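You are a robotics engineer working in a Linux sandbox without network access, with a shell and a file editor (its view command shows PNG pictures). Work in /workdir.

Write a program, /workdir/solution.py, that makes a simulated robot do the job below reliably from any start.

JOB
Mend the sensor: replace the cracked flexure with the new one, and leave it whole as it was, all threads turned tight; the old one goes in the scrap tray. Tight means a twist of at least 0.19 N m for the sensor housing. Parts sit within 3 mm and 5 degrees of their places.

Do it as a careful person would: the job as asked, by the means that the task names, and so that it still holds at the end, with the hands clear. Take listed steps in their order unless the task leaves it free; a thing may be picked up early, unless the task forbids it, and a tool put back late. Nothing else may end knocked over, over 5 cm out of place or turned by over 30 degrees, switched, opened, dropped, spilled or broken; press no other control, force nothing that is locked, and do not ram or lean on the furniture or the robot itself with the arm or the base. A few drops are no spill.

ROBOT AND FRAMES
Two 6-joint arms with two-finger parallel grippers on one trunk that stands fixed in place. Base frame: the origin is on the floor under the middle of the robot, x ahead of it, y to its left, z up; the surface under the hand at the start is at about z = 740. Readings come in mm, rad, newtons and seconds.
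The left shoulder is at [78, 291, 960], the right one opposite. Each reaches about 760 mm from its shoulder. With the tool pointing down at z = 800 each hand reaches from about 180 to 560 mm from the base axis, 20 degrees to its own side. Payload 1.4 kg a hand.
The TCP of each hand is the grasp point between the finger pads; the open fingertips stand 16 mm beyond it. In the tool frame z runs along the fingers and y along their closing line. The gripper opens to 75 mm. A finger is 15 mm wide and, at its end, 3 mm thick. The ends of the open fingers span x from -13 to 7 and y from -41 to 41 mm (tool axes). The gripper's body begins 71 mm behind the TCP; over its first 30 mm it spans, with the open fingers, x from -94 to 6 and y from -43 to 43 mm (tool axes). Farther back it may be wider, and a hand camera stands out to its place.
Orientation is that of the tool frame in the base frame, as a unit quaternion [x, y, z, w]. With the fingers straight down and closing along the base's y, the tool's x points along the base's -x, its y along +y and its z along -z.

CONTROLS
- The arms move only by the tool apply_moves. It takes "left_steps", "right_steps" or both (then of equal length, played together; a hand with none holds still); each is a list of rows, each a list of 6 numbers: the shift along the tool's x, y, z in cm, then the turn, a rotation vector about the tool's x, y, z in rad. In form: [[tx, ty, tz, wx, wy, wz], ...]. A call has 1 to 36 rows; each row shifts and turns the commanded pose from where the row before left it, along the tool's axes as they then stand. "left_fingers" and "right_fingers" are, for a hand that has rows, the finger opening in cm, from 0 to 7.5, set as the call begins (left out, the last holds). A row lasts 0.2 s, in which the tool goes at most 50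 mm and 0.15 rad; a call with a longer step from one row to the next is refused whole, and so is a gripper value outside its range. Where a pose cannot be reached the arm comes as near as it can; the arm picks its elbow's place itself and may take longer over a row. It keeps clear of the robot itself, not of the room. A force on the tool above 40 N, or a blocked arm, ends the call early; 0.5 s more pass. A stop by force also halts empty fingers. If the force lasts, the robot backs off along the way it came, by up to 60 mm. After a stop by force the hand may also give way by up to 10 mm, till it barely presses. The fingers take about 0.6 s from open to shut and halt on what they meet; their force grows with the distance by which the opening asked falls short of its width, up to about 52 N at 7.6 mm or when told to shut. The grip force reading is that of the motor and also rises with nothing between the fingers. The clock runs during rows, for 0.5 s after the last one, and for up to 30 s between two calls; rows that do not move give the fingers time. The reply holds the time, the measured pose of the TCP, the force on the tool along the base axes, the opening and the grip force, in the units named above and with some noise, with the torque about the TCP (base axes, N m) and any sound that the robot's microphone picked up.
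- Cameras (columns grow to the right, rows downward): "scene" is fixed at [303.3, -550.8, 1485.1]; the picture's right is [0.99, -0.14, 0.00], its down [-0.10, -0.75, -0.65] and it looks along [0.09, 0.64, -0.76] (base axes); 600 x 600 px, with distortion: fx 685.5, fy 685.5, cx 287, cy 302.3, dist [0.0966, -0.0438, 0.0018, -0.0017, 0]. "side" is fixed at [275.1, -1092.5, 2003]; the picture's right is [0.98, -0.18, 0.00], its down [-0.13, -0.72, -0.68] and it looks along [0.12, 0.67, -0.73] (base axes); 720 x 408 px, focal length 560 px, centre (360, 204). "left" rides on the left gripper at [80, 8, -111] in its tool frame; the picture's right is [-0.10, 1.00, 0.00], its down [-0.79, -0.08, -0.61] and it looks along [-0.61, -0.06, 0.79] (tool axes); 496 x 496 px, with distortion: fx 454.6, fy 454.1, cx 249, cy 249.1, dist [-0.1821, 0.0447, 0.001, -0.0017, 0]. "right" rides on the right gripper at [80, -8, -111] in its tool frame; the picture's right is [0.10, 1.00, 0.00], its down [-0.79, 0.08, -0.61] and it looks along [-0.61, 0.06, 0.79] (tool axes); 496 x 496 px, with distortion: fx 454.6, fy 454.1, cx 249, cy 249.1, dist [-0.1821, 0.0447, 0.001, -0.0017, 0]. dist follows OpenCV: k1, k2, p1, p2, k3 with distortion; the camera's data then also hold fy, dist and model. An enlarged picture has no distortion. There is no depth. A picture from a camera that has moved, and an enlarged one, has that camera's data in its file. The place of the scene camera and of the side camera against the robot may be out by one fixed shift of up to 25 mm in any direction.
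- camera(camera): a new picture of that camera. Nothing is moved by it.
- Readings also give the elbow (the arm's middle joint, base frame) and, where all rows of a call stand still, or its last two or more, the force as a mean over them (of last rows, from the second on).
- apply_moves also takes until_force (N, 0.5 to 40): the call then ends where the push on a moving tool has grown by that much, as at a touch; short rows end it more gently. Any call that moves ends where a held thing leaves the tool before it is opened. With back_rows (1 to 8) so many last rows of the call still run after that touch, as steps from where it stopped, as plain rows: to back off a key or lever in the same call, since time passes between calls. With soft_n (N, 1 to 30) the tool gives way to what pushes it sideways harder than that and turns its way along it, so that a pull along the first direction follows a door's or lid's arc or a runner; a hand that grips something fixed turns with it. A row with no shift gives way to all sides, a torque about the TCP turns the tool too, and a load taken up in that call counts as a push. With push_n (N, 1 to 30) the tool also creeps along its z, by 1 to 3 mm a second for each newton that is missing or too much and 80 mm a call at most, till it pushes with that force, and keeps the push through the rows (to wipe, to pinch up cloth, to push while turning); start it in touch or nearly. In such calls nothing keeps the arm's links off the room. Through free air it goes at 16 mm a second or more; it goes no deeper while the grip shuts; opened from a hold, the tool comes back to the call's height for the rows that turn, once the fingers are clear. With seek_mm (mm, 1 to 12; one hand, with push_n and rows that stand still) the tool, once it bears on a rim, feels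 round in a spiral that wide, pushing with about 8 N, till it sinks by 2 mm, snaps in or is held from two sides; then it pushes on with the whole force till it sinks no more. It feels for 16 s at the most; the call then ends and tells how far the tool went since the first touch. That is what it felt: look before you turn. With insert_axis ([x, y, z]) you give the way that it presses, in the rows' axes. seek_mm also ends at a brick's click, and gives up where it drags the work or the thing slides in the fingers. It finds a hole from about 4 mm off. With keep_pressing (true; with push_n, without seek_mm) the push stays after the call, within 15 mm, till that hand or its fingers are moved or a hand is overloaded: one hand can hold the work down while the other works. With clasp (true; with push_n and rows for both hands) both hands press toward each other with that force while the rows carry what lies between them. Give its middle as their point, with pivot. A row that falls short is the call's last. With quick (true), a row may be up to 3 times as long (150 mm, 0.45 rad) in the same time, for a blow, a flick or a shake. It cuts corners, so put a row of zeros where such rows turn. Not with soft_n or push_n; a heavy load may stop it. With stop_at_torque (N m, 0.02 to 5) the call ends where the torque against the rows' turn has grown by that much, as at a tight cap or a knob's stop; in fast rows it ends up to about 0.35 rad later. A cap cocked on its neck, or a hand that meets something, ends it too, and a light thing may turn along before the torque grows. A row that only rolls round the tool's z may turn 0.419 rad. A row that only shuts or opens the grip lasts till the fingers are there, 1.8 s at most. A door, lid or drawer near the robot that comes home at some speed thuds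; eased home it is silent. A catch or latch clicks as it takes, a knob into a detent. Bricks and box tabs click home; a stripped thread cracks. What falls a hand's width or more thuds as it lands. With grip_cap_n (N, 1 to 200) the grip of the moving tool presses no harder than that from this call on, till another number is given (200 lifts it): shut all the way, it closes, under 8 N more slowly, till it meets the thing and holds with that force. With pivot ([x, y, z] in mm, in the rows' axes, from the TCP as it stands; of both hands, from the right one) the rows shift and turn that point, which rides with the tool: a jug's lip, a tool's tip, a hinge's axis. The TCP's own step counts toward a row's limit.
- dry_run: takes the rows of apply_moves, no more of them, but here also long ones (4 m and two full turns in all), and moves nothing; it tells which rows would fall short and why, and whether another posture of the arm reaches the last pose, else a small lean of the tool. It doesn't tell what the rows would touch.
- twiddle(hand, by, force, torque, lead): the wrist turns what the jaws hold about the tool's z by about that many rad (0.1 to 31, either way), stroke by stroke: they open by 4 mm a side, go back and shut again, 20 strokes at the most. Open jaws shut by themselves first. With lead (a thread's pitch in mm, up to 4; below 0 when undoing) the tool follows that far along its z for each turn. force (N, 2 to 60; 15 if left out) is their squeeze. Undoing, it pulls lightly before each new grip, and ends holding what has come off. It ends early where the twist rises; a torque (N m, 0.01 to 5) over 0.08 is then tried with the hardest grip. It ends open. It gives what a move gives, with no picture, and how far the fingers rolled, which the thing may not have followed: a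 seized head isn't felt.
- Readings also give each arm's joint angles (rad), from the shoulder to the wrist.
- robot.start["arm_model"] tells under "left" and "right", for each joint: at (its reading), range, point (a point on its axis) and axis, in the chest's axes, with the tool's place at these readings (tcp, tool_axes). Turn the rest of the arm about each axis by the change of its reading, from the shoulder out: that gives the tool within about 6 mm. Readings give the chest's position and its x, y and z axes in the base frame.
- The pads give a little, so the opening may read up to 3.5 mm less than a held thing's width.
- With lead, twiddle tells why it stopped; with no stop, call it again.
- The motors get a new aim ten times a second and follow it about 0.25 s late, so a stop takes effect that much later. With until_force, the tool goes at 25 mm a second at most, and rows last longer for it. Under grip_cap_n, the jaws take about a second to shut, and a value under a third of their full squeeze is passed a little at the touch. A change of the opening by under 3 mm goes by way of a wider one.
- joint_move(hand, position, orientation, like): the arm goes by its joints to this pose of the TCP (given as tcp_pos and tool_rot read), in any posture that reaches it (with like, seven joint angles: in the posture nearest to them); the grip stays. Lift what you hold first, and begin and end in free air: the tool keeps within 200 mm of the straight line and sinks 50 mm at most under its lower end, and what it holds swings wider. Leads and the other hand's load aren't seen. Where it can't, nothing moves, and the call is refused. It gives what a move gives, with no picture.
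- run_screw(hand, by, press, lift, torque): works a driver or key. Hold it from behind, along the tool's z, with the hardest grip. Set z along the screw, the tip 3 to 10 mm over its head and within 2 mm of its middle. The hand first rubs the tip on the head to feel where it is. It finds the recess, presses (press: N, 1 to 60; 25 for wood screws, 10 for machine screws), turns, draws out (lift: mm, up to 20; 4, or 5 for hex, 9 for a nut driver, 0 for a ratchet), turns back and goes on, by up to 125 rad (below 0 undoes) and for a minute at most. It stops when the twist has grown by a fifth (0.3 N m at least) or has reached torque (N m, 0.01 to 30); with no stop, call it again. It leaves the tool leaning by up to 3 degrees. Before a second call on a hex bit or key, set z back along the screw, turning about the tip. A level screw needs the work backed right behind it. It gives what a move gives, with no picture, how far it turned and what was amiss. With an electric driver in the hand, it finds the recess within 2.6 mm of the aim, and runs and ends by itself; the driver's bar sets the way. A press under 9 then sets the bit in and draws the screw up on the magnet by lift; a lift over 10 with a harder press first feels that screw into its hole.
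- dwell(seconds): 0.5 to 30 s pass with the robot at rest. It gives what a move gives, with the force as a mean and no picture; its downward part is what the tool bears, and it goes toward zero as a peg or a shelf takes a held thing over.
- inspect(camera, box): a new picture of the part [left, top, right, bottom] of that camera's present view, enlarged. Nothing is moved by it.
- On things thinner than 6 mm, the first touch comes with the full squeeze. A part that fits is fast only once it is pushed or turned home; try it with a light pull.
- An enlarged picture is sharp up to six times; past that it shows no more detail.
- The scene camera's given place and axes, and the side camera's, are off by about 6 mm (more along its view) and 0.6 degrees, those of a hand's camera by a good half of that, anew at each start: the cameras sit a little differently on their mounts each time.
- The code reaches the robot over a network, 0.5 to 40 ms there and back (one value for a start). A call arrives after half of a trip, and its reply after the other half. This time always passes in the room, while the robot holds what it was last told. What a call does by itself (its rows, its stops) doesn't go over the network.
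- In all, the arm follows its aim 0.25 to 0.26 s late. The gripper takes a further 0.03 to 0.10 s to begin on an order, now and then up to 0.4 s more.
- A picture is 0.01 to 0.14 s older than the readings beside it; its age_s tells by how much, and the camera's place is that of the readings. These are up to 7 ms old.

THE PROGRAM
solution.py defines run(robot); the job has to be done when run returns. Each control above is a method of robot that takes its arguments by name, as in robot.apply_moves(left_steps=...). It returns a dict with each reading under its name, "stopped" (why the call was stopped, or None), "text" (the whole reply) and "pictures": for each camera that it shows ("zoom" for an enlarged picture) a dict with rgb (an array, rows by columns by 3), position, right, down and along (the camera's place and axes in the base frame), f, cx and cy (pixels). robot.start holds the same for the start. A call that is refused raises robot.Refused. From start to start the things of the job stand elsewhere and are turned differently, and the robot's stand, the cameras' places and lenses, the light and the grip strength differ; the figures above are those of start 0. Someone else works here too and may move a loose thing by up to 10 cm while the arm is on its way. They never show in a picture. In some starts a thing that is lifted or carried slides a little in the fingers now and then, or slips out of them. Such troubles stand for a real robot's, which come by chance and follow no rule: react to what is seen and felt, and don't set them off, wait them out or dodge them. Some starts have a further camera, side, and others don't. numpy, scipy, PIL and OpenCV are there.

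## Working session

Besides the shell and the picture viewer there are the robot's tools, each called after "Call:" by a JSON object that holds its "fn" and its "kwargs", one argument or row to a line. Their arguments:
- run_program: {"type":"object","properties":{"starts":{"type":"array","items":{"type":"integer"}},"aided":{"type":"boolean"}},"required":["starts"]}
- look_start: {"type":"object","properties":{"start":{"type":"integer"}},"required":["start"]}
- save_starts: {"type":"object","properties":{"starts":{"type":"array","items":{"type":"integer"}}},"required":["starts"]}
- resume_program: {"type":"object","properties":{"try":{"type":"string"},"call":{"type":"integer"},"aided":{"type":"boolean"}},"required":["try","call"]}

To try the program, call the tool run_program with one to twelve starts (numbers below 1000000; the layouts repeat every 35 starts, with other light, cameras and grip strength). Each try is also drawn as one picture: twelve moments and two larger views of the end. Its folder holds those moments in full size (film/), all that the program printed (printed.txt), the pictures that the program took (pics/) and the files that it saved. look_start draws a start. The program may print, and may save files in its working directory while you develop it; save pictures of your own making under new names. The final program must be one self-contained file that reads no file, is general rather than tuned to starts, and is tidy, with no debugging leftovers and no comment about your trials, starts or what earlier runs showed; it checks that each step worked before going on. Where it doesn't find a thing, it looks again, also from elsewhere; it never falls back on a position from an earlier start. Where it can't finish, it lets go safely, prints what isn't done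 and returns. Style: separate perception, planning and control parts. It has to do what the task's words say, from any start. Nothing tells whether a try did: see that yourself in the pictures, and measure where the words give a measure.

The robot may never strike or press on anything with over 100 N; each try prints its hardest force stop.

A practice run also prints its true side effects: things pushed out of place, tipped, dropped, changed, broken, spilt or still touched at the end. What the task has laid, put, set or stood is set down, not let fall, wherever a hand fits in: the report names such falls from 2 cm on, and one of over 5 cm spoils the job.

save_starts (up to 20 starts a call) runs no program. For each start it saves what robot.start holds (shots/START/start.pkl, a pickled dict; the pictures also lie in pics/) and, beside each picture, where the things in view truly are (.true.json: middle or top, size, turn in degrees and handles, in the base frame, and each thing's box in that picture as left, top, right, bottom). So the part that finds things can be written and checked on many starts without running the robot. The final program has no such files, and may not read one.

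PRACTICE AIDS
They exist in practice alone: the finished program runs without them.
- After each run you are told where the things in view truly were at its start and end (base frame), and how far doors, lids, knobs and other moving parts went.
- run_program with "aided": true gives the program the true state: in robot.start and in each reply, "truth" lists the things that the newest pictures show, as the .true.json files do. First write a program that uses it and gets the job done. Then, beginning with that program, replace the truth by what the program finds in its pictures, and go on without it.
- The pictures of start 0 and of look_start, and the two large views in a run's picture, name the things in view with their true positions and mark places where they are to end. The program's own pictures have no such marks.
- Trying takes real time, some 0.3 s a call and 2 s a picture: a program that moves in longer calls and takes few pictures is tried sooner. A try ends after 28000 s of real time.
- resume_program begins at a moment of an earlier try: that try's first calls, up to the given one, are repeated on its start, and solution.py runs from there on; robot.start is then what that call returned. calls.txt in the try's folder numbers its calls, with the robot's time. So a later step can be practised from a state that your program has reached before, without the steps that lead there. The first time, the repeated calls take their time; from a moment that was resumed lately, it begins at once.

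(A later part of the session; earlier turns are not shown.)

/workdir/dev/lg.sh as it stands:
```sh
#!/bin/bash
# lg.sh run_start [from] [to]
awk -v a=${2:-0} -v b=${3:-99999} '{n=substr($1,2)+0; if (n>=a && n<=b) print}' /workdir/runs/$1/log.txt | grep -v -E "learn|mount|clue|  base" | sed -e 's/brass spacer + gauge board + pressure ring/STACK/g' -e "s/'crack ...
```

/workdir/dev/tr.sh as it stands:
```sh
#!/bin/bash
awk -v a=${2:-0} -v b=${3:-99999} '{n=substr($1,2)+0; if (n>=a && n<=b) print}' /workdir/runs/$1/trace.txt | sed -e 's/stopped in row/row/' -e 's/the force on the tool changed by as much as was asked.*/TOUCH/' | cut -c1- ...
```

Call:
{"fn": "run_program", "kwargs": {
  "starts": [1,2,5,6,8,11,12,13,14,15,16,17],
  "aided": true
}}

```text
start 1: the program ran to its end; ended at 551 s after 314 calls; force stops 0; side effects: none; picture: runs/022_start1/film.png
truly, at the start (base frame, mm): new flexure middle [222.0, -186.0, 752.0], turned -80.0 degrees; stylus middle [375.0, -10.0, 821.0], turned -90.0 degrees; sensor housing middle [375.0, -10.0, 793.0], turned -90.0 degrees; scrap tray top [429.0, 149.0, 744.0], turned -119.0 degrees; green spares board middle [289.0, -198.0, 758.0], turned -89.0 degrees; pattern projector middle [210.0, -325.0, 771.0], turned -90.0 degrees; diffuser ring middle [292.0, -332.0, 751.0], turned -90.0 degrees; ring light middle [380.0, -332.0, 752.0], turned -90.0 degrees; scrap tray middle [429.0, 149.0, 752.0], turned -119.0 degrees; grey projector board middle [340.0, -370.0, 748.0], turned -90.0 degrees; camera middle [465.0, -332.0, 766.0], turned -90.0 degrees; lens cap middle [385.0, -412.0, 752.0], turned -90.0 degrees; long lens middle [465.0, -410.0, 774.0], turned -90.0 degrees
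truly, at the end (base frame, mm): new flexure middle [375.0, -10.0, 778.0], turned -91.0 degrees; pressure ring middle [375.0, -10.0, 811.0], turned -91.0 degrees; stylus middle [376.0, -10.0, 821.0], turned -90.0 degrees; sensor housing middle [375.0, -10.0, 793.0], turned -50.0 degrees; cracked flexure middle [441.0, 145.0, 750.0], turned -79.0 degrees; scrap tray top [429.0, 149.0, 744.0], turned -119.0 degrees; ring light middle [380.0, -332.0, 752.0], turned -90.0 degrees; diffuser ring middle [292.0, -332.0, 751.0], turned -90.0 degrees; camera middle [465.0, -332.0, 766.0], turned -90.0 degrees; long lens middle [465.0, -410.0, 774.0], turned -90.0 degrees; pattern projector middle [210.0, -325.0, 771.0], turned -90.0 degrees; grey projector board middle [340.0, -370.0, 748.0], turned -90.0 degrees; lens cap middle [385.0, -412.0, 752.0], turned -90.0 degrees; green spares board middle [289.0, -198.0, 758.0], turned -89.0 degrees; scrap tray middle [429.0, 149.0, 752.0], turned -119.0 degrees
Trying again: the left hand was stopped: it fell short.
Trying again: the left hand has no way to where it should go.
The sensor is mended and the cracked flexure lies in the scrap tray.

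start 2: the program ran to its end; ended at 628 s after 413 calls; force stops 0; side effects: none; picture: runs/022_start2/film.png
truly, at the start (base frame, mm): new flexure middle [340.0, -44.0, 746.0], turned -123.0 degrees; stylus middle [475.0, -10.0, 821.0], turned -90.0 degrees; sensor housing middle [475.0, -10.0, 793.0], turned -90.0 degrees; scrap tray top [538.0, 127.0, 744.0], turned -119.0 degrees; green spares board middle [435.0, -175.0, 758.0], turned -90.0 degrees; pattern projector middle [310.0, -325.0, 771.0], turned -90.0 degrees; scrap tray middle [538.0, 127.0, 752.0], turned -119.0 degrees; diffuser ring middle [392.0, -332.0, 751.0], turned -90.0 degrees; marker ball middle [300.0, -390.0, 761.0], turned -90.0 degrees; ring light middle [480.0, -332.0, 752.0], turned -90.0 degrees; knurled nut middle [355.0, -415.0, 754.0], turned -90.0 degrees; grey projector board middle [440.0, -370.0, 748.0], turned -90.0 degrees
truly, at the end (base frame, mm): new flexure middle [475.0, -10.0, 778.0], turned -90.0 degrees; pressure ring middle [475.0, -10.0, 811.0], turned -91.0 degrees; stylus middle [475.0, -10.0, 821.0], turned -80.0 degrees; sensor housing middle [475.0, -10.0, 793.0], turned 19.0 degrees; cracked flexure middle [544.0, 125.0, 750.0], turned -89.0 degrees; scrap tray top [543.0, 129.0, 744.0], turned -119.0 degrees; pattern projector middle [310.0, -325.0, 771.0], turned -90.0 degrees; marker ball middle [300.0, -390.0, 761.0], turned -90.0 degrees; diffuser ring middle [392.0, -332.0, 751.0], turned -90.0 degrees; knurled nut middle [355.0, -415.0, 754.0], turned -90.0 degrees; spacer middle [410.0, -415.0, 761.0], turned -90.0 degrees; grey projector board middle [440.0, -370.0, 748.0], turned -90.0 degrees; ring light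 middle [480.0, -332.0, 752.0], turned -90.0 degrees; green spares board middle [435.0, -175.0, 758.0], turned -90.0 degrees; lens cap middle [485.0, -412.0, 752.0], turned -90.0 degrees; camera middle [565.0, -332.0, 766.0], turned -90.0 degrees
Trying again: the left hand was stopped: stopped in row 5 (left hand): the held thing left the tool; the commanded pose is now the measured one.
Trying again: the left hand was stopped: stopped in row 10 (left hand): the held thing left the tool; the commanded pose is now the measured one.
The sensor is mended and the cracked flexure lies in the scrap tray.

start 5: the program ran to its end; ended at 495 s after 298 calls; force stops 0; side effects: none; picture: runs/022_start5/film.png
truly, at the start (base frame, mm): new flexure middle [322.0, 188.0, 746.0], turned 129.0 degrees; stylus middle [375.0, 40.0, 821.0], turned -90.0 degrees; sensor housing middle [375.0, 40.0, 793.0], turned -90.0 degrees; scrap tray top [441.0, 195.0, 744.0], turned -82.0 degrees; ring light middle [380.0, -282.0, 752.0], turned -90.0 degrees; camera middle [465.0, -282.0, 766.0], turned -90.0 degrees; long lens middle [465.0, -360.0, 774.0], turned -90.0 degrees; lens cap middle [385.0, -362.0, 752.0], turned -90.0 degrees; grey projector board middle [340.0, -320.0, 748.0], turned -90.0 degrees; spacer middle [310.0, -365.0, 761.0], turned -90.0 degrees; diffuser ring middle [292.0, -282.0, 751.0], turned -90.0 degrees; pattern projector middle [210.0, -275.0, 771.0], turned -90.0 degrees; green spares board middle [335.0, -125.0, 758.0], turned -90.0 degrees; face plate middle [470.0, -570.0, 760.0], turned -90.0 degrees; camera head base middle [325.0, -570.0, 772.0], turned -90.0 degrees; scrap tray middle [441.0, 195.0, 752.0], turned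 -82.0 degrees
truly, at the end (base frame, mm): new flexure middle [375.0, 40.0, 778.0], turned 90.0 degrees; stylus middle [375.0, 39.0, 821.0], turned -111.0 degrees; sensor housing middle [375.0, 40.0, 793.0], turned 65.0 degrees; cracked flexure middle [442.0, 195.0, 750.0], turned 9.0 degrees; scrap tray top [440.0, 195.0, 744.0], turned -82.0 degrees; spacer middle [310.0, -365.0, 761.0], turned -90.0 degrees; diffuser ring middle [292.0, -282.0, 751.0], turned -90.0 degrees; ring light middle [380.0, -282.0, 752.0], turned -90.0 degrees; long lens middle [465.0, -360.0, 774.0], turned -90.0 degrees; pattern projector middle [210.0, -275.0, 771.0], turned -90.0 degrees; lens cap middle [385.0, -362.0, 752.0], turned -90.0 degrees; grey projector board middle [340.0, -320.0, 748.0], turned -90.0 degrees; camera middle [465.0, -282.0, 766.0], turned -90.0 degrees; scrap tray middle [440.0, 195.0, 752.0], turned -82.0 degrees; green spares board middle [334.0, -125.0, 758.0], turned -90.0 degrees
The sensor is mended and the cracked flexure lies in the scrap tray.

start 6: the program ran to its end; ended at 522 s after 315 calls; force stops 0; side effects: none; picture: runs/022_start6/film.png
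truly, at the start (base frame, mm): new flexure middle [283.0, -84.0, 746.0], turned 104.0 degrees; stylus middle [425.0, -10.0, 821.0], turned -90.0 degrees; sensor housing middle [425.0, -10.0, 793.0], turned -90.0 degrees; scrap tray top [486.0, 167.0, 744.0], turned -114.0 degrees; green spares board middle [385.0, -175.0, 758.0], turned -90.0 degrees; scrap tray middle [486.0, 167.0, 752.0], turned -114.0 degrees; pattern projector middle [260.0, -325.0, 771.0], turned -90.0 degrees; diffuser ring middle [342.0, -332.0, 751.0], turned -90.0 degrees; marker ball middle [250.0, -390.0, 761.0], turned -90.0 degrees; ring light middle [430.0, -332.0, 752.0], turned -90.0 degrees; grey projector board middle [390.0, -370.0, 748.0], turned -90.0 degrees; knurled nut middle [305.0, -415.0, 754.0], turned -90.0 degrees; spacer middle [360.0, -415.0, 761.0], turned -90.0 degrees; camera middle [515.0, -332.0, 766.0], turned -90.0 degrees
truly, at the end (base frame, mm): new flexure middle [425.0, -10.0, 778.0], turned 90.0 degrees; pressure ring middle [425.0, -10.0, 811.0], turned -90.0 degrees; stylus middle [426.0, -10.0, 821.0], turned -81.0 degrees; sensor housing middle [425.0, -10.0, 793.0], turned -55.0 degrees; cracked flexure middle [490.0, 174.0, 750.0], turned -73.0 degrees; scrap tray top [483.0, 175.0, 744.0], turned -114.0 degrees; pattern projector middle [260.0, -325.0, 771.0], turned -90.0 degrees; diffuser ring middle [342.0, -332.0, 751.0], turned -90.0 degrees; marker ball middle [250.0, -390.0, 761.0], turned -90.0 degrees; spacer middle [360.0, -415.0, 761.0], turned -90.0 degrees; ring light middle [430.0, -332.0, 752.0], turned -90.0 degrees; knurled nut middle [305.0, -415.0, 754.0], turned -90.0 degrees; grey projector board middle [390.0, -370.0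, 748.0], turned -90.0 degrees; green spares board middle [385.0, -175.0, 758.0], turned -90.0 degrees; lens cap middle [435.0, -412.0, 752.0], turned -90.0 degrees; camera middle [515.0, -332.0, 766.0], turned -90.0 degrees
The sensor is mended and the cracked flexure lies in the scrap tray.

start 8: the program ran to its end; ended at 609 s after 387 calls; force stops 0; side effects: none; picture: runs/022_start8/film.png
truly, at the start (base frame, mm): new flexure middle [363.0, -24.0, 746.0], turned -13.0 degrees; stylus middle [475.0, -10.0, 821.0], turned -90.0 degrees; sensor housing middle [475.0, -10.0, 793.0], turned -90.0 degrees; scrap tray top [527.0, 147.0, 744.0], turned -91.0 degrees; marker ball middle [300.0, -390.0, 761.0], turned -90.0 degrees; knurled nut middle [355.0, -415.0, 754.0], turned -90.0 degrees; pattern projector middle [310.0, -325.0, 771.0], turned -90.0 degrees; spacer middle [410.0, -415.0, 761.0], turned -90.0 degrees; diffuser ring middle [392.0, -332.0, 751.0], turned -90.0 degrees; grey projector board middle [440.0, -370.0, 748.0], turned -90.0 degrees; lens cap middle [485.0, -412.0, 752.0], turned -90.0 degrees; camera head base middle [425.0, -620.0, 772.0], turned -90.0 degrees; scrap tray middle [527.0, 147.0, 752.0], turned -91.0 degrees; ring light middle [480.0, -332.0, 752.0], turned -90.0 degrees; long lens middle [565.0, -410.0, 774.0], turned -90.0 degrees; camera middle [565.0, -332.0, 766.0], turned -90.0 degrees
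truly, at the end (base frame, mm): new flexure middle [475.0, -10.0, 778.0], turned -91.0 degrees; pressure ring middle [475.0, -10.0, 811.0], turned -90.0 degrees; stylus middle [476.0, -10.0, 821.0], turned -59.0 degrees; sensor housing middle [475.0, -10.0, 793.0], turned -56.0 degrees; cracked flexure middle [529.0, 148.0, 750.0], turned -131.0 degrees; scrap tray top [528.0, 148.0, 744.0], turned -91.0 degrees; pattern projector middle [310.0, -325.0, 771.0], turned -90.0 degrees; marker ball middle [300.0, -390.0, 761.0], turned -90.0 degrees; diffuser ring middle [392.0, -332.0, 751.0], turned -90.0 degrees; knurled nut middle [355.0, -415.0, 754.0], turned -90.0 degrees; spacer middle [410.0, -415.0, 761.0], turned -90.0 degrees; grey projector board middle [440.0, -370.0, 748.0], turned -90.0 degrees; ring light middle [480.0, -332.0, 752.0], turned -90.0 degrees; green spares board middle [435.0, -175.0, 758.0], turned -90.0 degrees; lens cap middle [485.0, -412.0, 752.0], turned -90.0 degrees
The sensor is mended and the cracked flexure lies in the scrap tray.

start 11: the program ran to its end; ended at 488 s after 290 calls; force stops 0; side effects: none; picture: runs/022_start11/film.png
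truly, at the start (base frame, mm): new flexure middle [372.0, -96.0, 752.0], turned -172.0 degrees; stylus middle [425.0, 90.0, 821.0], turned -90.0 degrees; sensor housing middle [425.0, 90.0, 793.0], turned -90.0 degrees; scrap tray top [546.0, 221.0, 744.0], turned -83.0 degrees; spacer middle [360.0, -315.0, 761.0], turned -90.0 degrees; lens cap middle [435.0, -312.0, 752.0], turned -90.0 degrees; grey projector board middle [390.0, -270.0, 748.0], turned -90.0 degrees; ring light middle [430.0, -232.0, 752.0], turned -90.0 degrees; long lens middle [515.0, -310.0, 774.0], turned -90.0 degrees; diffuser ring middle [342.0, -232.0, 751.0], turned -90.0 degrees; camera middle [515.0, -232.0, 766.0], turned -90.0 degrees; marker ball middle [250.0, -290.0, 761.0], turned -90.0 degrees; camera head base middle [375.0, -520.0, 772.0], turned -90.0 degrees; green spares board middle [379.0, -69.0, 758.0], turned -110.0 degrees; face plate middle [520.0, -520.0, 760.0], turned -90.0 degrees; face plate rest middle [520.0, -520.0, 748.0], turned -90.0 degrees
truly, at the end (base frame, mm): new flexure middle [425.0, 90.0, 778.0], turned 90.0 degrees; stylus middle [426.0, 90.0, 821.0], turned -126.0 degrees; sensor housing middle [425.0, 90.0, 793.0], turned 8.0 degrees; cracked flexure middle [545.0, 222.0, 750.0], turned -114.0 degrees; scrap tray top [546.0, 221.0, 744.0], turned -83.0 degrees; marker ball middle [250.0, -290.0, 761.0], turned -90.0 degrees; diffuser ring middle [342.0, -232.0, 751.0], turned -90.0 degrees; lens cap middle [435.0, -312.0, 752.0], turned -90.0 degrees; grey projector board middle [390.0, -270.0, 748.0], turned -90.0 degrees; ring light middle [430.0, -232.0, 752.0], turned -90.0 degrees; camera middle [515.0, -232.0, 766.0], turned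 -90.0 degrees; scrap tray middle [546.0, 221.0, 752.0], turned -83.0 degrees
Trying again: the left hand has no way to where it should go.
The sensor is mended and the cracked flexure lies in the scrap tray.

start 12: the program ran to its end; ended at 581 s after 369 calls; force stops 0; side effects: none; picture: runs/022_start12/film.png
truly, at the start (base frame, mm): new flexure middle [385.0, -99.0, 746.0], turned 54.0 degrees; stylus middle [475.0, -10.0, 821.0], turned -90.0 degrees; sensor housing middle [475.0, -10.0, 793.0], turned -90.0 degrees; scrap tray top [481.0, 206.0, 744.0], turned -100.0 degrees; green spares board middle [435.0, -175.0, 758.0], turned -90.0 degrees; pattern projector middle [310.0, -325.0, 771.0], turned -90.0 degrees; scrap tray middle [481.0, 206.0, 752.0], turned -100.0 degrees; diffuser ring middle [392.0, -332.0, 751.0], turned -90.0 degrees; marker ball middle [300.0, -390.0, 761.0], turned -90.0 degrees; ring light middle [480.0, -332.0, 752.0], turned -90.0 degrees; knurled nut middle [355.0, -415.0, 754.0], turned -90.0 degrees; grey projector board middle [440.0, -370.0, 748.0], turned -90.0 degrees
truly, at the end (base frame, mm): new flexure middle [475.0, -10.0, 778.0], turned 90.0 degrees; pressure ring middle [475.0, -10.0, 811.0], turned -91.0 degrees; stylus middle [476.0, -10.0, 821.0], turned -70.0 degrees; sensor housing middle [475.0, -10.0, 793.0], turned 48.0 degrees; cracked flexure middle [488.0, 209.0, 750.0], turned -60.0 degrees; scrap tray top [480.0, 212.0, 744.0], turned -100.0 degrees; pattern projector middle [310.0, -325.0, 771.0], turned -90.0 degrees; marker ball middle [300.0, -390.0, 761.0], turned -90.0 degrees; diffuser ring middle [392.0, -332.0, 751.0], turned -90.0 degrees;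 knurled nut middle [355.0, -415.0, 754.0], turned -90.0 degrees; spacer middle [410.0, -415.0, 761.0], turned -90.0 degrees; grey projector board middle [440.0, -370.0, 748.0], turned -90.0 degrees; ring light middle [480.0, -332.0, 752.0], turned -90.0 degrees; green spares board middle [435.0, -175.0, 758.0], turned -90.0 degrees; lens cap middle [485.0, -412.0, 752.0], turned -90.0 degrees; scrap tray middle [480.0, 212.0, 752.0], turned -100.0 degrees
The sensor is mended and the cracked flexure lies in the scrap tray.

start 13: the program ran to its end; ended at 506 s after 297 calls; force stops 0; side effects: none; picture: runs/022_start13/film.png
truly, at the start (base frame, mm): new flexure middle [258.0, 212.0, 746.0], turned -89.0 degrees; stylus middle [425.0, 140.0, 821.0], turned -90.0 degrees; sensor housing middle [425.0, 140.0, 793.0], turned -90.0 degrees; scrap tray top [448.0, 307.0, 744.0], turned -107.0 degrees; spacer middle [360.0, -265.0, 761.0], turned -90.0 degrees; lens cap middle [435.0, -262.0, 752.0], turned -90.0 degrees; grey projector board middle [390.0, -220.0, 748.0], turned -90.0 degrees; knurled nut middle [305.0, -265.0, 754.0], turned -90.0 degrees; long lens middle [515.0, -260.0, 774.0], turned -90.0 degrees; ring light middle [430.0, -182.0, 752.0], turned -90.0 degrees; diffuser ring middle [342.0, -182.0, 751.0], turned -90.0 degrees; marker ball middle [250.0, -240.0, 761.0], turned -90.0 degrees; camera middle [515.0, -182.0, 766.0], turned -90.0 degrees; camera head base middle [375.0, -470.0, 772.0], turned -90.0 degrees; pattern projector middle [260.0, -175.0, 771.0], turned -90.0 degrees; face plate middle [520.0, -470.0, 760.0], turned -90.0 degrees
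truly, at the end (base frame, mm): new flexure middle [425.0, 140.0, 778.0], turned -90.0 degrees; stylus middle [425.0, 139.0, 821.0], turned -60.0 degrees; sensor housing middle [425.0, 140.0, 793.0], turned -62.0 degrees; cracked flexure middle [455.0, 308.0, 750.0], turned -87.0 degrees; scrap tray top [448.0, 307.0, 744.0], turned -107.0 degrees; spacer middle [360.0, -265.0, 761.0], turned -90.0 degrees; knurled nut middle [305.0, -265.0, 754.0], turned -90.0 degrees; marker ball middle [250.0, -240.0, 761.0], turned -90.0 degrees; pattern projector middle [260.0, -175.0, 771.0], turned -90.0 degrees; lens cap middle [435.0, -262.0, 752.0], turned -90.0 degrees; scrap tray middle [448.0, 307.0, 752.0], turned -107.0 degrees; diffuser ring middle [342.0, -182.0, 751.0], turned -90.0 degrees; grey projector board middle [390.0, -220.0, 748.0], turned -90.0 degrees; long lens middle [515.0, -260.0, 774.0], turned -90.0 degrees; ring light middle [430.0, -182.0, 752.0], turned -90.0 degrees; camera head base middle [375.0, -470.0, 772.0], turned -90.0 degrees
The sensor is mended and the cracked flexure lies in the scrap tray.

start 14: the program ran to its end; ended at 511 s after 299 calls; force stops 0; side effects: none; picture: runs/022_start14/film.png
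truly, at the start (base frame, mm): new flexure middle [309.0, 96.0, 746.0], turned 116.0 degrees; stylus middle [425.0, 90.0, 821.0], turned -90.0 degrees; sensor housing middle [425.0, 90.0, 793.0], turned -90.0 degrees; scrap tray top [436.0, 244.0, 744.0], turned -101.0 degrees; green spares board middle [385.0, -75.0, 758.0], turned -90.0 degrees; pattern projector middle [260.0, -225.0, 771.0], turned -90.0 degrees; scrap tray middle [436.0, 244.0, 752.0], turned -101.0 degrees; diffuser ring middle [342.0, -232.0, 751.0], turned -90.0 degrees; marker ball middle [250.0, -290.0, 761.0], turned -90.0 degrees; ring light middle [430.0, -232.0, 752.0], turned -90.0 degrees; grey projector board middle [390.0, -270.0, 748.0], turned -90.0 degrees; knurled nut middle [305.0, -315.0, 754.0], turned -90.0 degrees; spacer middle [360.0, -315.0, 761.0], turned -90.0 degrees; camera middle [515.0, -232.0, 766.0], turned -90.0 degrees; lens cap middle [435.0, -312.0, 752.0], turned -90.0 degrees; long lens middle [515.0, -310.0, 774.0], turned -90.0 degrees
truly, at the end (base frame, mm): new flexure middle [425.0, 90.0, 778.0], turned 90.0 degrees; stylus middle [426.0, 90.0, 821.0], turned -91.0 degrees; sensor housing middle [425.0, 90.0, 793.0], turned -40.0 degrees; cracked flexure middle [445.0, 244.0, 750.0], turned -21.0 degrees; scrap tray top [436.0, 244.0, 744.0], turned -101.0 degrees; spacer middle [360.0, -315.0, 761.0], turned -90.0 degrees; knurled nut middle [305.0, -315.0, 754.0], turned -90.0 degrees; marker ball middle [250.0, -290.0, 761.0], turned -90.0 degrees; pattern projector middle [260.0, -225.0, 771.0], turned -90.0 degrees; diffuser ring middle [342.0, -232.0, 751.0], turned -90.0 degrees; lens cap middle [435.0, -312.0, 752.0], turned -90.0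 degrees; grey projector board middle [390.0, -270.0, 748.0], turned -90.0 degrees; ring light middle [430.0, -232.0, 752.0], turned -90.0 degrees; long lens middle [515.0, -310.0, 774.0], turned -90.0 degrees; scrap tray middle [436.0, 244.0, 752.0], turned -101.0 degrees; camera middle [515.0, -232.0, 766.0], turned -90.0 degrees
The sensor is mended and the cracked flexure lies in the scrap tray.

start 15: the program ran to its end; ended at 319 s after 197 calls; force stops 0; side effects: none; picture: runs/022_start15/film.png
truly, at the start (base frame, mm): new flexure middle [222.0, -146.0, 752.0], turned 166.0 degrees; stylus middle [375.0, -10.0, 821.0], turned -90.0 degrees; sensor housing middle [375.0, -10.0, 793.0], turned -90.0 degrees; scrap tray top [392.0, 191.0, 744.0], turned -116.0 degrees; green spares board middle [252.0, -181.0, 758.0], turned -76.0 degrees; scrap tray middle [392.0, 191.0, 752.0], turned -116.0 degrees; pattern projector middle [210.0, -325.0, 771.0], turned -90.0 degrees; diffuser ring middle [292.0, -332.0, 751.0], turned -90.0 degrees; ring light middle [380.0, -332.0, 752.0], turned -90.0 degrees; marker ball middle [200.0, -390.0, 761.0], turned -90.0 degrees; grey projector board middle [340.0, -370.0, 748.0], turned -90.0 degrees; camera middle [465.0, -332.0, 766.0], turned -90.0 degrees; knurled nut middle [255.0, -415.0, 754.0], turned -90.0 degrees; spacer middle [310.0, -415.0, 761.0], turned -90.0 degrees; force sensor leaflet middle [661.0, 99.0, 873.0], turned -99.0 degrees; lens cap middle [385.0, -412.0, 752.0], turned -90.0 degrees
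truly, at the end (base frame, mm): new flexure middle [222.0, -146.0, 752.0], turned 166.0 degrees; brass spacer middle [430.0, -138.0, 745.0], turned -89.0 degrees; gauge board middle [430.0, -138.0, 756.0], turned -89.0 degrees; pressure ring middle [430.0, -138.0, 767.0], turned -89.0 degrees; stylus middle [296.0, -169.0, 791.0], turned -86.0 degrees; sensor housing middle [255.0, 35.0, 769.0], turned -11.0 degrees; cracked flexure middle [390.0, 186.0, 750.0], turned 175.0 degrees; scrap tray top [386.0, 188.0, 744.0], turned -115.0 degrees; diffuser ring middle [292.0, -332.0, 751.0], turned -90.0 degrees; ring light middle [380.0, -332.0, 752.0], turned -90.0 degrees; pattern projector middle [210.0, -325.0, 771.0], turned -90.0 degrees; spacer middle [310.0, -415.0, 761.0], turned -90.0 degrees; grey projector board middle [340.0, -370.0, 748.0], turned -90.0 degrees; camera middle [465.0, -332.0, 766.0], turned -90.0 degrees; long lens middle [465.0, -410.0, 774.0], turned -90.0 degrees; lens cap middle [385.0, -412.0, 752.0], turned -90.0 degrees
Trying again: the right hand has no way to where it should go.
Trying again: the cracked flexure does not go down into its place.
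Trying again: the tray is not where it was.
Trying again: no hand can take the new flexure.
Trying again: no hand can take the new flexure.
Trying again: no hand can take the new flexure.
Trying again: no hand can take the new flexure.
Not done: no hand can take the new flexure.

start 16: the program ran to its end; ended at 1050 s after 735 calls; force stops 0; side effects: none; picture: runs/022_start16/film.png
truly, at the start (base frame, mm): new flexure middle [254.0, -233.0, 752.0], turned -147.0 degrees; stylus middle [425.0, -10.0, 821.0], turned -90.0 degrees; sensor housing middle [425.0, -10.0, 793.0], turned -90.0 degrees; scrap tray top [484.0, 169.0, 744.0], turned -92.0 degrees; green spares board middle [303.0, -181.0, 758.0], turned -83.0 degrees; pattern projector middle [260.0, -325.0, 771.0], turned -90.0 degrees; scrap tray middle [484.0, 169.0, 752.0], turned -92.0 degrees; diffuser ring middle [342.0, -332.0, 751.0], turned -90.0 degrees; marker ball middle [250.0, -390.0, 761.0], turned -90.0 degrees; ring light middle [430.0, -332.0, 752.0], turned -90.0 degrees; grey projector board middle [390.0, -370.0, 748.0], turned -90.0 degrees; knurled nut middle [305.0, -415.0, 754.0], turned -90.0 degrees; spacer middle [360.0, -415.0, 761.0], turned -90.0 degrees; camera middle [515.0, -332.0, 766.0], turned -90.0 degrees
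truly, at the end (base frame, mm): new flexure middle [425.0, -10.0, 778.0], turned -90.0 degrees; gauge board middle [332.0, 63.0, 756.0], turned -91.0 degrees; pressure ring middle [416.0, -20.0, 807.0], turned -99.0 degrees; stylus middle [348.0, -175.0, 791.0], turned -93.0 degrees; sensor housing middle [300.0, -7.0, 769.0], turned 30.0 degrees; cracked flexure middle [486.0, 172.0, 750.0], turned -52.0 degrees; scrap tray top [484.0, 169.0, 744.0], turned -92.0 degrees; pattern projector middle [260.0, -325.0, 771.0], turned -90.0 degrees; diffuser ring middle [342.0, -332.0, 751.0], turned -90.0 degrees; marker ball middle [250.0, -390.0, 761.0], turned -90.0 degrees; spacer middle [360.0, -415.0, 761.0], turned -90.0 degrees; knurled nut middle [305.0, -415.0, 754.0], turned -90.0 degrees; ring light middle [430.0, -332.0, 752.0], turned -90.0 degrees; grey projector board middle [390.0, -370.0, 748.0], turned -90.0 degrees; green spares board middle [303.0, -181.0, 758.0], turned -83.0 degrees; lens cap middle [435.0, -412.0, 752.0], turned -90.0 degrees
Trying again: the brass spacer + gauge board + pressure ring is not seen in the fingers.
Trying again: not found: brass spacer + gauge board + pressure ring.
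Trying again: not found: brass spacer + gauge board + pressure ring.
Trying again: not found: brass spacer + gauge board + pressure ring.
Trying again: not found: brass spacer + gauge board + pressure ring.
Trying again: not found: brass spacer + gauge board + pressure ring.
Trying again: not found: brass spacer + gauge board + pressure ring.
Not done: not found: brass spacer + gauge board + pressure ring.

start 17: the program ran to its end; ended at 598 s after 384 calls; force stops 0; side effects: none; picture: runs/022_start17/film.png
truly, at the start (base frame, mm): new flexure middle [433.0, -156.0, 751.0], turned -18.0 degrees; stylus middle [475.0, -10.0, 821.0], turned -90.0 degrees; sensor housing middle [475.0, -10.0, 793.0], turned -90.0 degrees; scrap tray top [516.0, 206.0, 744.0], turned -95.0 degrees; green spares board middle [406.0, -209.0, 758.0], turned -90.0 degrees; pattern projector middle [310.0, -325.0, 771.0], turned -90.0 degrees; diffuser ring middle [392.0, -332.0, 751.0], turned -90.0 degrees; scrap tray middle [516.0, 206.0, 752.0], turned -95.0 degrees; marker ball middle [300.0, -390.0, 761.0], turned -90.0 degrees; ring light middle [480.0, -332.0, 752.0], turned -90.0 degrees; knurled nut middle [355.0, -415.0, 754.0], turned -90.0 degrees; grey projector board middle [440.0, -370.0, 748.0], turned -90.0 degrees; spacer middle [410.0, -415.0, 761.0], turned -90.0 degrees; camera middle [565.0, -332.0, 766.0], turned -90.0 degrees; lens cap middle [485.0, -412.0, 752.0], turned -90.0 degrees; long lens middle [565.0, -410.0, 774.0], turned -90.0 degrees
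truly, at the end (base frame, mm): new flexure middle [475.0, -10.0, 778.0], turned -90.0 degrees; pressure ring middle [475.0, -10.0, 811.0], turned -89.0 degrees; stylus middle [476.0, -10.0, 822.0], turned -69.0 degrees; sensor housing middle [475.0, -10.0, 793.0], turned 173.0 degrees; cracked flexure middle [519.0, 209.0, 750.0], turned -85.0 degrees; scrap tray top [517.0, 213.0, 744.0], turned -95.0 degrees; pattern projector middle [310.0, -325.0, 771.0], turned -90.0 degrees; marker ball middle [300.0, -390.0, 761.0], turned -90.0 degrees; diffuser ring middle [392.0, -332.0, 751.0], turned -90.0 degrees; knurled nut middle [355.0, -415.0, 754.0], turned -90.0 degrees; spacer middle [410.0, -415.0, 761.0], turned -90.0 degrees; green spares board middle [406.0, -209.0, 758.0], turned -90.0 degrees; ring light middle [480.0, -332.0, 752.0], turned -90.0 degrees; grey projector board middle [440.0, -370.0, 748.0], turned -90.0 degrees; lens cap middle [485.0, -412.0, 752.0], turned -90.0 degrees; scrap tray middle [517.0, 213.0, 752.0], turned -95.0 degrees
The sensor is mended and the cracked flexure lies in the scrap tray.
```

```bash
cd /workdir; for s in 6 12 15; do dev/lg.sh 022_start$s | sed -n '/site cracked/,/grasp new/p' | grep -v STEP | cut -c1-170 | head -12; done; n=$(dev/lg.sh 022_start6 | grep "site cracked" | head -1 | cut -c2-4); dev/tr.sh 022_start6 $n $((n+12)) | cut -c1-190; ls runs/022_start6/dbg | grep -E "tray|observe" | tr '\n' ' '
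```

```text
[146 258s 474] site cracked flexure 0.10 ('tray', ([493.99, 153.76, 737.69]), (5.410520681182422))
[149 262s 482]   hold cracked flexure 0.94 202 [-0.14  0.04  0.12  0.06 -0.11  0.23]
[149 262s 482]   site tray 0.92 69 [-3.68  4.72  0.02 -2.45  0.72 -0.34]
[153 269s 493] lowered 5.58 [ 0.73  0.33  5.58  0.07  0.02 -0.18]
[156 272s 500]   observe cracked flexure 0.92 232 [-0.8   4.1  -0.34  0.65 -1.    1.33] TRUTH [490.0, 174.0, 750.0] yaw -73.0 tilt 0 mine [490.1 162.8 748.9] yaw 15 lean 
[156 272s 500] grasp new flexure 0.15 left
[160 266s 517] site cracked flexure 0.18 ('tray', ([497.65, 199.42, 737.43]), (5.410520681182422))
[163 271s 527]   hold cracked flexure 1.00 215 [ 0.1  -0.   -0.06 -0.11  0.09 -0.25]
[163 271s 527]   site tray 0.93 64 [-6.74  4.67  1.07  2.4   1.23  0.37]
[167 278s 539] lowered 4.44 [-0.72 -1.56  4.44 -0.   -0.18  0.23]
[170 281s 546]   observe cracked flexure 0.90 229 [-1.49  3.26  0.47  0.81 -0.24 -0.83] TRUTH [488.0, 209.0, 750.0] yaw -60.0 tilt 0 mine [488.7 205.7 749.4] yaw 32 lean 
[170 281s 546] grasp new flexure 0.30 left
[162 274s 512] site cracked flexure 0.06 ('tray', ([412.72, 191.25, 737.  ]), (5.061454830783556))
[164 279s 519]   TEXT head pan, tilt: [0.218, 1.134]
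[165 279s 521]   hold cracked flexure 0.91 200 [-0.04 -0.01  0.01  0.23 -0.13  0.25]
[165 279s 521]   site tray 0.85 60 [-1.03 -8.03 -3.53 -0.55 -0.15 -1.11]
[166 280s 523]   TEXT head pan, tilt: [0.218, 1.134]
[167 283s 527]   TEXT head pan, tilt: [0.218, 1.134]
[168 284s 531]   TEXT head pan, tilt: [0.218, 1.134]
[169 286s 534]   TEXT head pan, tilt: [0.218, 1.134]
[169 286s 534] lowered 8.18 [-1.45 -2.03  8.18  0.07 -0.06 -0.45]
[170 288s 538]   TEXT head pan, tilt: [0.218, 1.134]
[170 288s 538] !!! TROUBLE the cracked flexure does not go down into its place
[171 288s 539] SNAP [('new flexure', [222.0, -146.0, 752.0], 0), ('stylus', [296.0, -169.0, 791.0], 0), ('sensor housing', [255.0, 35.0, 769.0], 0), ('gauge board', [430.
[148 262s] l n=16  p=[485.7 152.8 808.9] lag=[-1.1  0.5  2.1  0.2 -0.1  0.2] yaw=14 F=[0.4, -0.3, -3.3] T=[0.03, 0.0, 0.0] gap=49.5  
[150 263s] l n=4  p=[488.7 157.9 794.7] lag=[ 1.3  0.9  5.6  0.1 -0.4  0.1] yaw=14 F=[-1.7, 0.7, 0.4] T=[0.05, 0.02, 0.02] gap=49.5  
[151 267s] l n=17 l_force=8 p=[487.4 158.7 762. ] lag=[-0.1  1.6 17.9  0.2 -0.4  0.1] yaw=14 F=[0.0, -0.8, 1.5] T=[0.11, 0.0, 0.0] gap=49.5 row 14 (left hand): TOUCH
[152 268s] l n=7 l_force=10 p=[487.3 158.4 761.8] lag=[-0.2  1.3 17.6  0.2 -0.1  0.1] yaw=14 F=[-5.4, 0.7, 2.0] T=[0.05, 0.02, 0.0] gap=49.5 row 4 (left hand): TOUCH
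[153 269s] l n=7 l_force=13 p=[486.9 158.  761.8] lag=[-0.5  0.9 17.6  0.3 -0.1  0. ] yaw=14 F=[-4.4, 1.9, 2.9] T=[0.04, 0.02, -0.02] gap=49.5 row 3 (left hand): TOUCH
[154 271s] l n=3 fingers=6.6 p=[487.4 157.4 762.2] lag=[ 0.1  0.2  0.4  0.2 -0.4  0.1] yaw=14 F=[1.4, -0.6, 1.1] T=[0.03, 0.02, 0.0] gap=66.5  
[155 272s] l n=5  p=[480.  156.1 803.2] lag=[-0.4  1.  -3.2  0.  -0.4 -0.1] yaw=14 F=[2.7, 0.0, -1.8] T=[0.0, -0.01, -0.04] gap=66.5  
[158 279s] l n=25 fingers=6.6 p=[289.3 -78.  827.9] lag=[ 2.  -1.5 -1.2 -0.3 -0.6  0.6] yaw=-127 F=[-1.2, 0.0, 2.6] T=[0.05, 0.03, 0.02] gap=66.5  
0014_015_observe.jpg 0017_017_tray.jpg 0055_035_observe.jpg 0116_048_observe.jpg 0134_057_observe.jpg 0149_065_tray.jpg 0156_067_observe.jpg 0159_069_observe.jpg 0161_071_observe.jpg 0163_073_observe.jpg 0182_081_observe.jpg 0185_083_observe.jpg 0187_085_observe.jpg 0189_087_observe.jpg 0208_095_observe.jpg 0211_097_observe.jpg 0213_099_observe.jpg 0215_101_observe.jpg 0292_116_observe.jpg 0294_118_observe.jpg 0296_120_observe.jpg 0313_128_observe.jpg 
```

```bash
cd /workdir && dev/lg.sh 022_start16 | grep -v STEP | sed -n '/seated new/,/not found/p' | grep -v viewpoint | cut -c1-330 | head -24; echo; dev/lg.sh 022_start2 | grep -E -B2 -A1 "TROUB|SNAP" | grep -v STEP| cut -c1-400 | head -20; dev/lg.sh 022_start1 | grep -E -B3 "TROUB" | grep -v STEP | cut -c1-260;  dev/lg.sh 022_start11 | grep -E -B3 "TROUB" | grep -v STEP | cut -c1-260
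```

```text
[204 352s 654] seated new flexure [-0.26  0.12  0.45 -0.81 -0.5  -0.18]
[204 352s 654] grasp STACK 0.15 right
[207 356s 660]   observe STACK 0.85 249 [ 0.69 -1.28  0.01 -0.01 -0.01  0.39] TRUTH [307.0, 92.0, 745.0] yaw -91.0 tilt 0 mine [299.5  78.6 746.7] yaw 1 lean 1.0
[209 359s 663]   observe STACK 0.83 237 [ 1.2  -0.66  0.01 -0.25  0.32 -1.69] TRUTH [307.0, 92.0, 745.0] yaw -91.0 tilt 0 mine [300.8  77.9 746.7] yaw -0 lean 1.1
[211 361s 667]   observe STACK 0.85 245 [-0.69 -0.82  0.81 -0.28 -0.46  0.03] TRUTH [307.0, 92.0, 745.0] yaw -91.0 tilt 0 mine [300.   77.1 747.5] yaw -0 lean 0.5
[214 364s 671] at grasp [ 0.43  0.9   0.74 -0.01 -0.08 -0.24]
[217 368s 684]   hold STACK 0.89 155 [-0.83  0.07 -1.59  0.25 -0.49  0.16]
[217 368s 684] site STACK 0.01 ('base', ([421.41, -21.52, 784.  ]), 0)
[220 372s 697]   hold STACK 0.35 161 [ 3.74  0.17 23.77 -0.72 -2.02 -0.72]
[220 372s 697] !!! TROUBLE the STACK is not seen in the fingers
[221 372s 700] SNAP [('new flexure', [425.0, -10.0, 778.0], 0), ('stylus', [348.0, -175.0, 791.0], 0), ('sensor housing', [300.0, -7.0, 769.0], 0), ('gauge board', [332.0, 63.0, 756.0], 0), ('pressure ring', [4
[223 374s 704]   hold STACK 0.36 167 [ 3.99  0.17 23.51 -0.66 -1.85 -0.67]
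[226 381s 715] lowered 73.32 [-2.39 -1.55 73.32 -0.23 -0.09  0.08]
[229 384s 720] SNAP [('new flexure', [425.0, -10.0, 778.0], 0), ('stylus', [348.0, -175.0, 791.0], 0), ('sensor housing', [300.0, -7.0, 769.0], 0), ('gauge board', [332.0, 63.0, 756.0], 0), ('pressure ring', [4
[259 419s 777]   observe STACK 0.23 94 [ 6.72  4.22  0.22  5.08 -3.43 -7.77] TRUTH [325.0, 68.0, 745.0] yaw -89.0 tilt 0 mine [317.1  52.7 741.3] yaw -42 lean 3.2
[313 491s 881] !!! TROUBLE not found: STACK

[187 298s 534]   observe new flexure 0.91 231 [ 0.13  0.22  0.4  -0.2  -0.1   0.53] TRUTH [340.0, -44.0, 746.0] yaw -123.0 tilt 0 mine [333.7 -56.1 745.7] yaw -35 lean 1.3
[187 298s 534] at grasp [ 0.09  0.14 -0.17  0.36  0.08 -0.37]
[189 302s 541] !!! TROUBLE the left hand was stopped: stopped in row 5 (left hand): the held thing left the tool; the commanded pose is now the measured one
[190 302s 543] SNAP [('new flexure', [339.0, -42.0, 746.0], 0), ('stylus', [479.0, -176.0, 791.0], 0), ('sensor housing', [355.0, 49.0, 769.0], 0), ('gauge board', [351.0, 152.0, 756.0], 0), ('pressure ring', [
[194 307s 549] SNAP [('new flexure', [339.0, -42.0, 746.0], 0), ('stylus', [479.0, -176.0, 791.0], 0), ('sensor housing', [355.0, 49.0, 769.0], 0), ('gauge board', [351.0, 152.0, 756.0], 0), ('pressure ring', [
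--
[211 328s 585] site new flexure 0.16 ('base', ([473.  , -25.33, 772.  ]), 0)
[213 331s 589] !!! TROUBLE the left hand was stopped: stopped in row 10 (left hand): the held thing left the tool; the commanded pose is now the measured one
[214 331s 591] SNAP [('new flexure', [364.0, -32.0, 746.0], 0), ('stylus', [479.0, -176.0, 791.0], 0), ('sensor housing', [355.0, 49.0, 769.0], 0), ('gauge board', [351.0, 152.0, 756.0], 0), ('pressure ring', [
[218 336s 597] SNAP [('new flexure', [364.0, -32.0, 746.0], 0), ('stylus', [479.0, -176.0, 791.0], 0), ('sensor housing', [355.0, 49.0, 769.0], 0), ('gauge board', [351.0, 152.0, 756.0], 0), ('pressure ring', [
[168 298s 537]   TEXT left hand out of reach, approached as far as the arm can: row 1 (row 1: the arm would meet the robot's body; short by 4.0 mm and 0.0 rad)
[169 299s 538]   TEXT left hand out of reach, approached as far as the arm can: row 1 (row 1: the arm would meet the robot's body; short by 4.0 mm and 0.0 rad)
[170 300s 538]   TEXT left hand out of reach, approached as far as the arm can: row 1 (row 1: the arm would meet the robot's body; short by 4.0 mm and 0.0 rad)
[170 300s 538] !!! TROUBLE the left hand was stopped: it fell short
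--
[171 300s 539]   DRY left hand would fall short: row 8 (row 8: the arm would meet the robot's body; short by 4.0 mm and 0.0 rad; no clear posture reaches the last pose from here; it does with the tool turned by
[172 300s 539]   DRY left hand would fall short: row 8 (row 8: the arm would meet the robot's body; short by 4.0 mm and 0.0 rad; no clear posture reaches the last pose from here; it does with the tool turned by
[173 300s 540]   DRY left hand would fall short: row 9 (row 9: the arm would meet the robot's body; short by 4.0 mm and 0.0 rad; no clear posture reaches the last pose from here; it does with the tool turned by
[173 300s 540] !!! TROUBLE the left hand has no way to where it should go
[138 242s 476]   observe cracked flexure 0.92 232 [ 0.33  2.11  0.99 -0.72 -1.72 -0.55] TRUTH [545.0, 222.0, 750.0] yaw -114.0 tilt 0 mine [547.  252.1 752. ] yaw -23 lean 1.0
[138 242s 476] grasp new flexure 2.07 left
[138 242s 476] !!! TROUBLE the left hand has no way to where it should go
```

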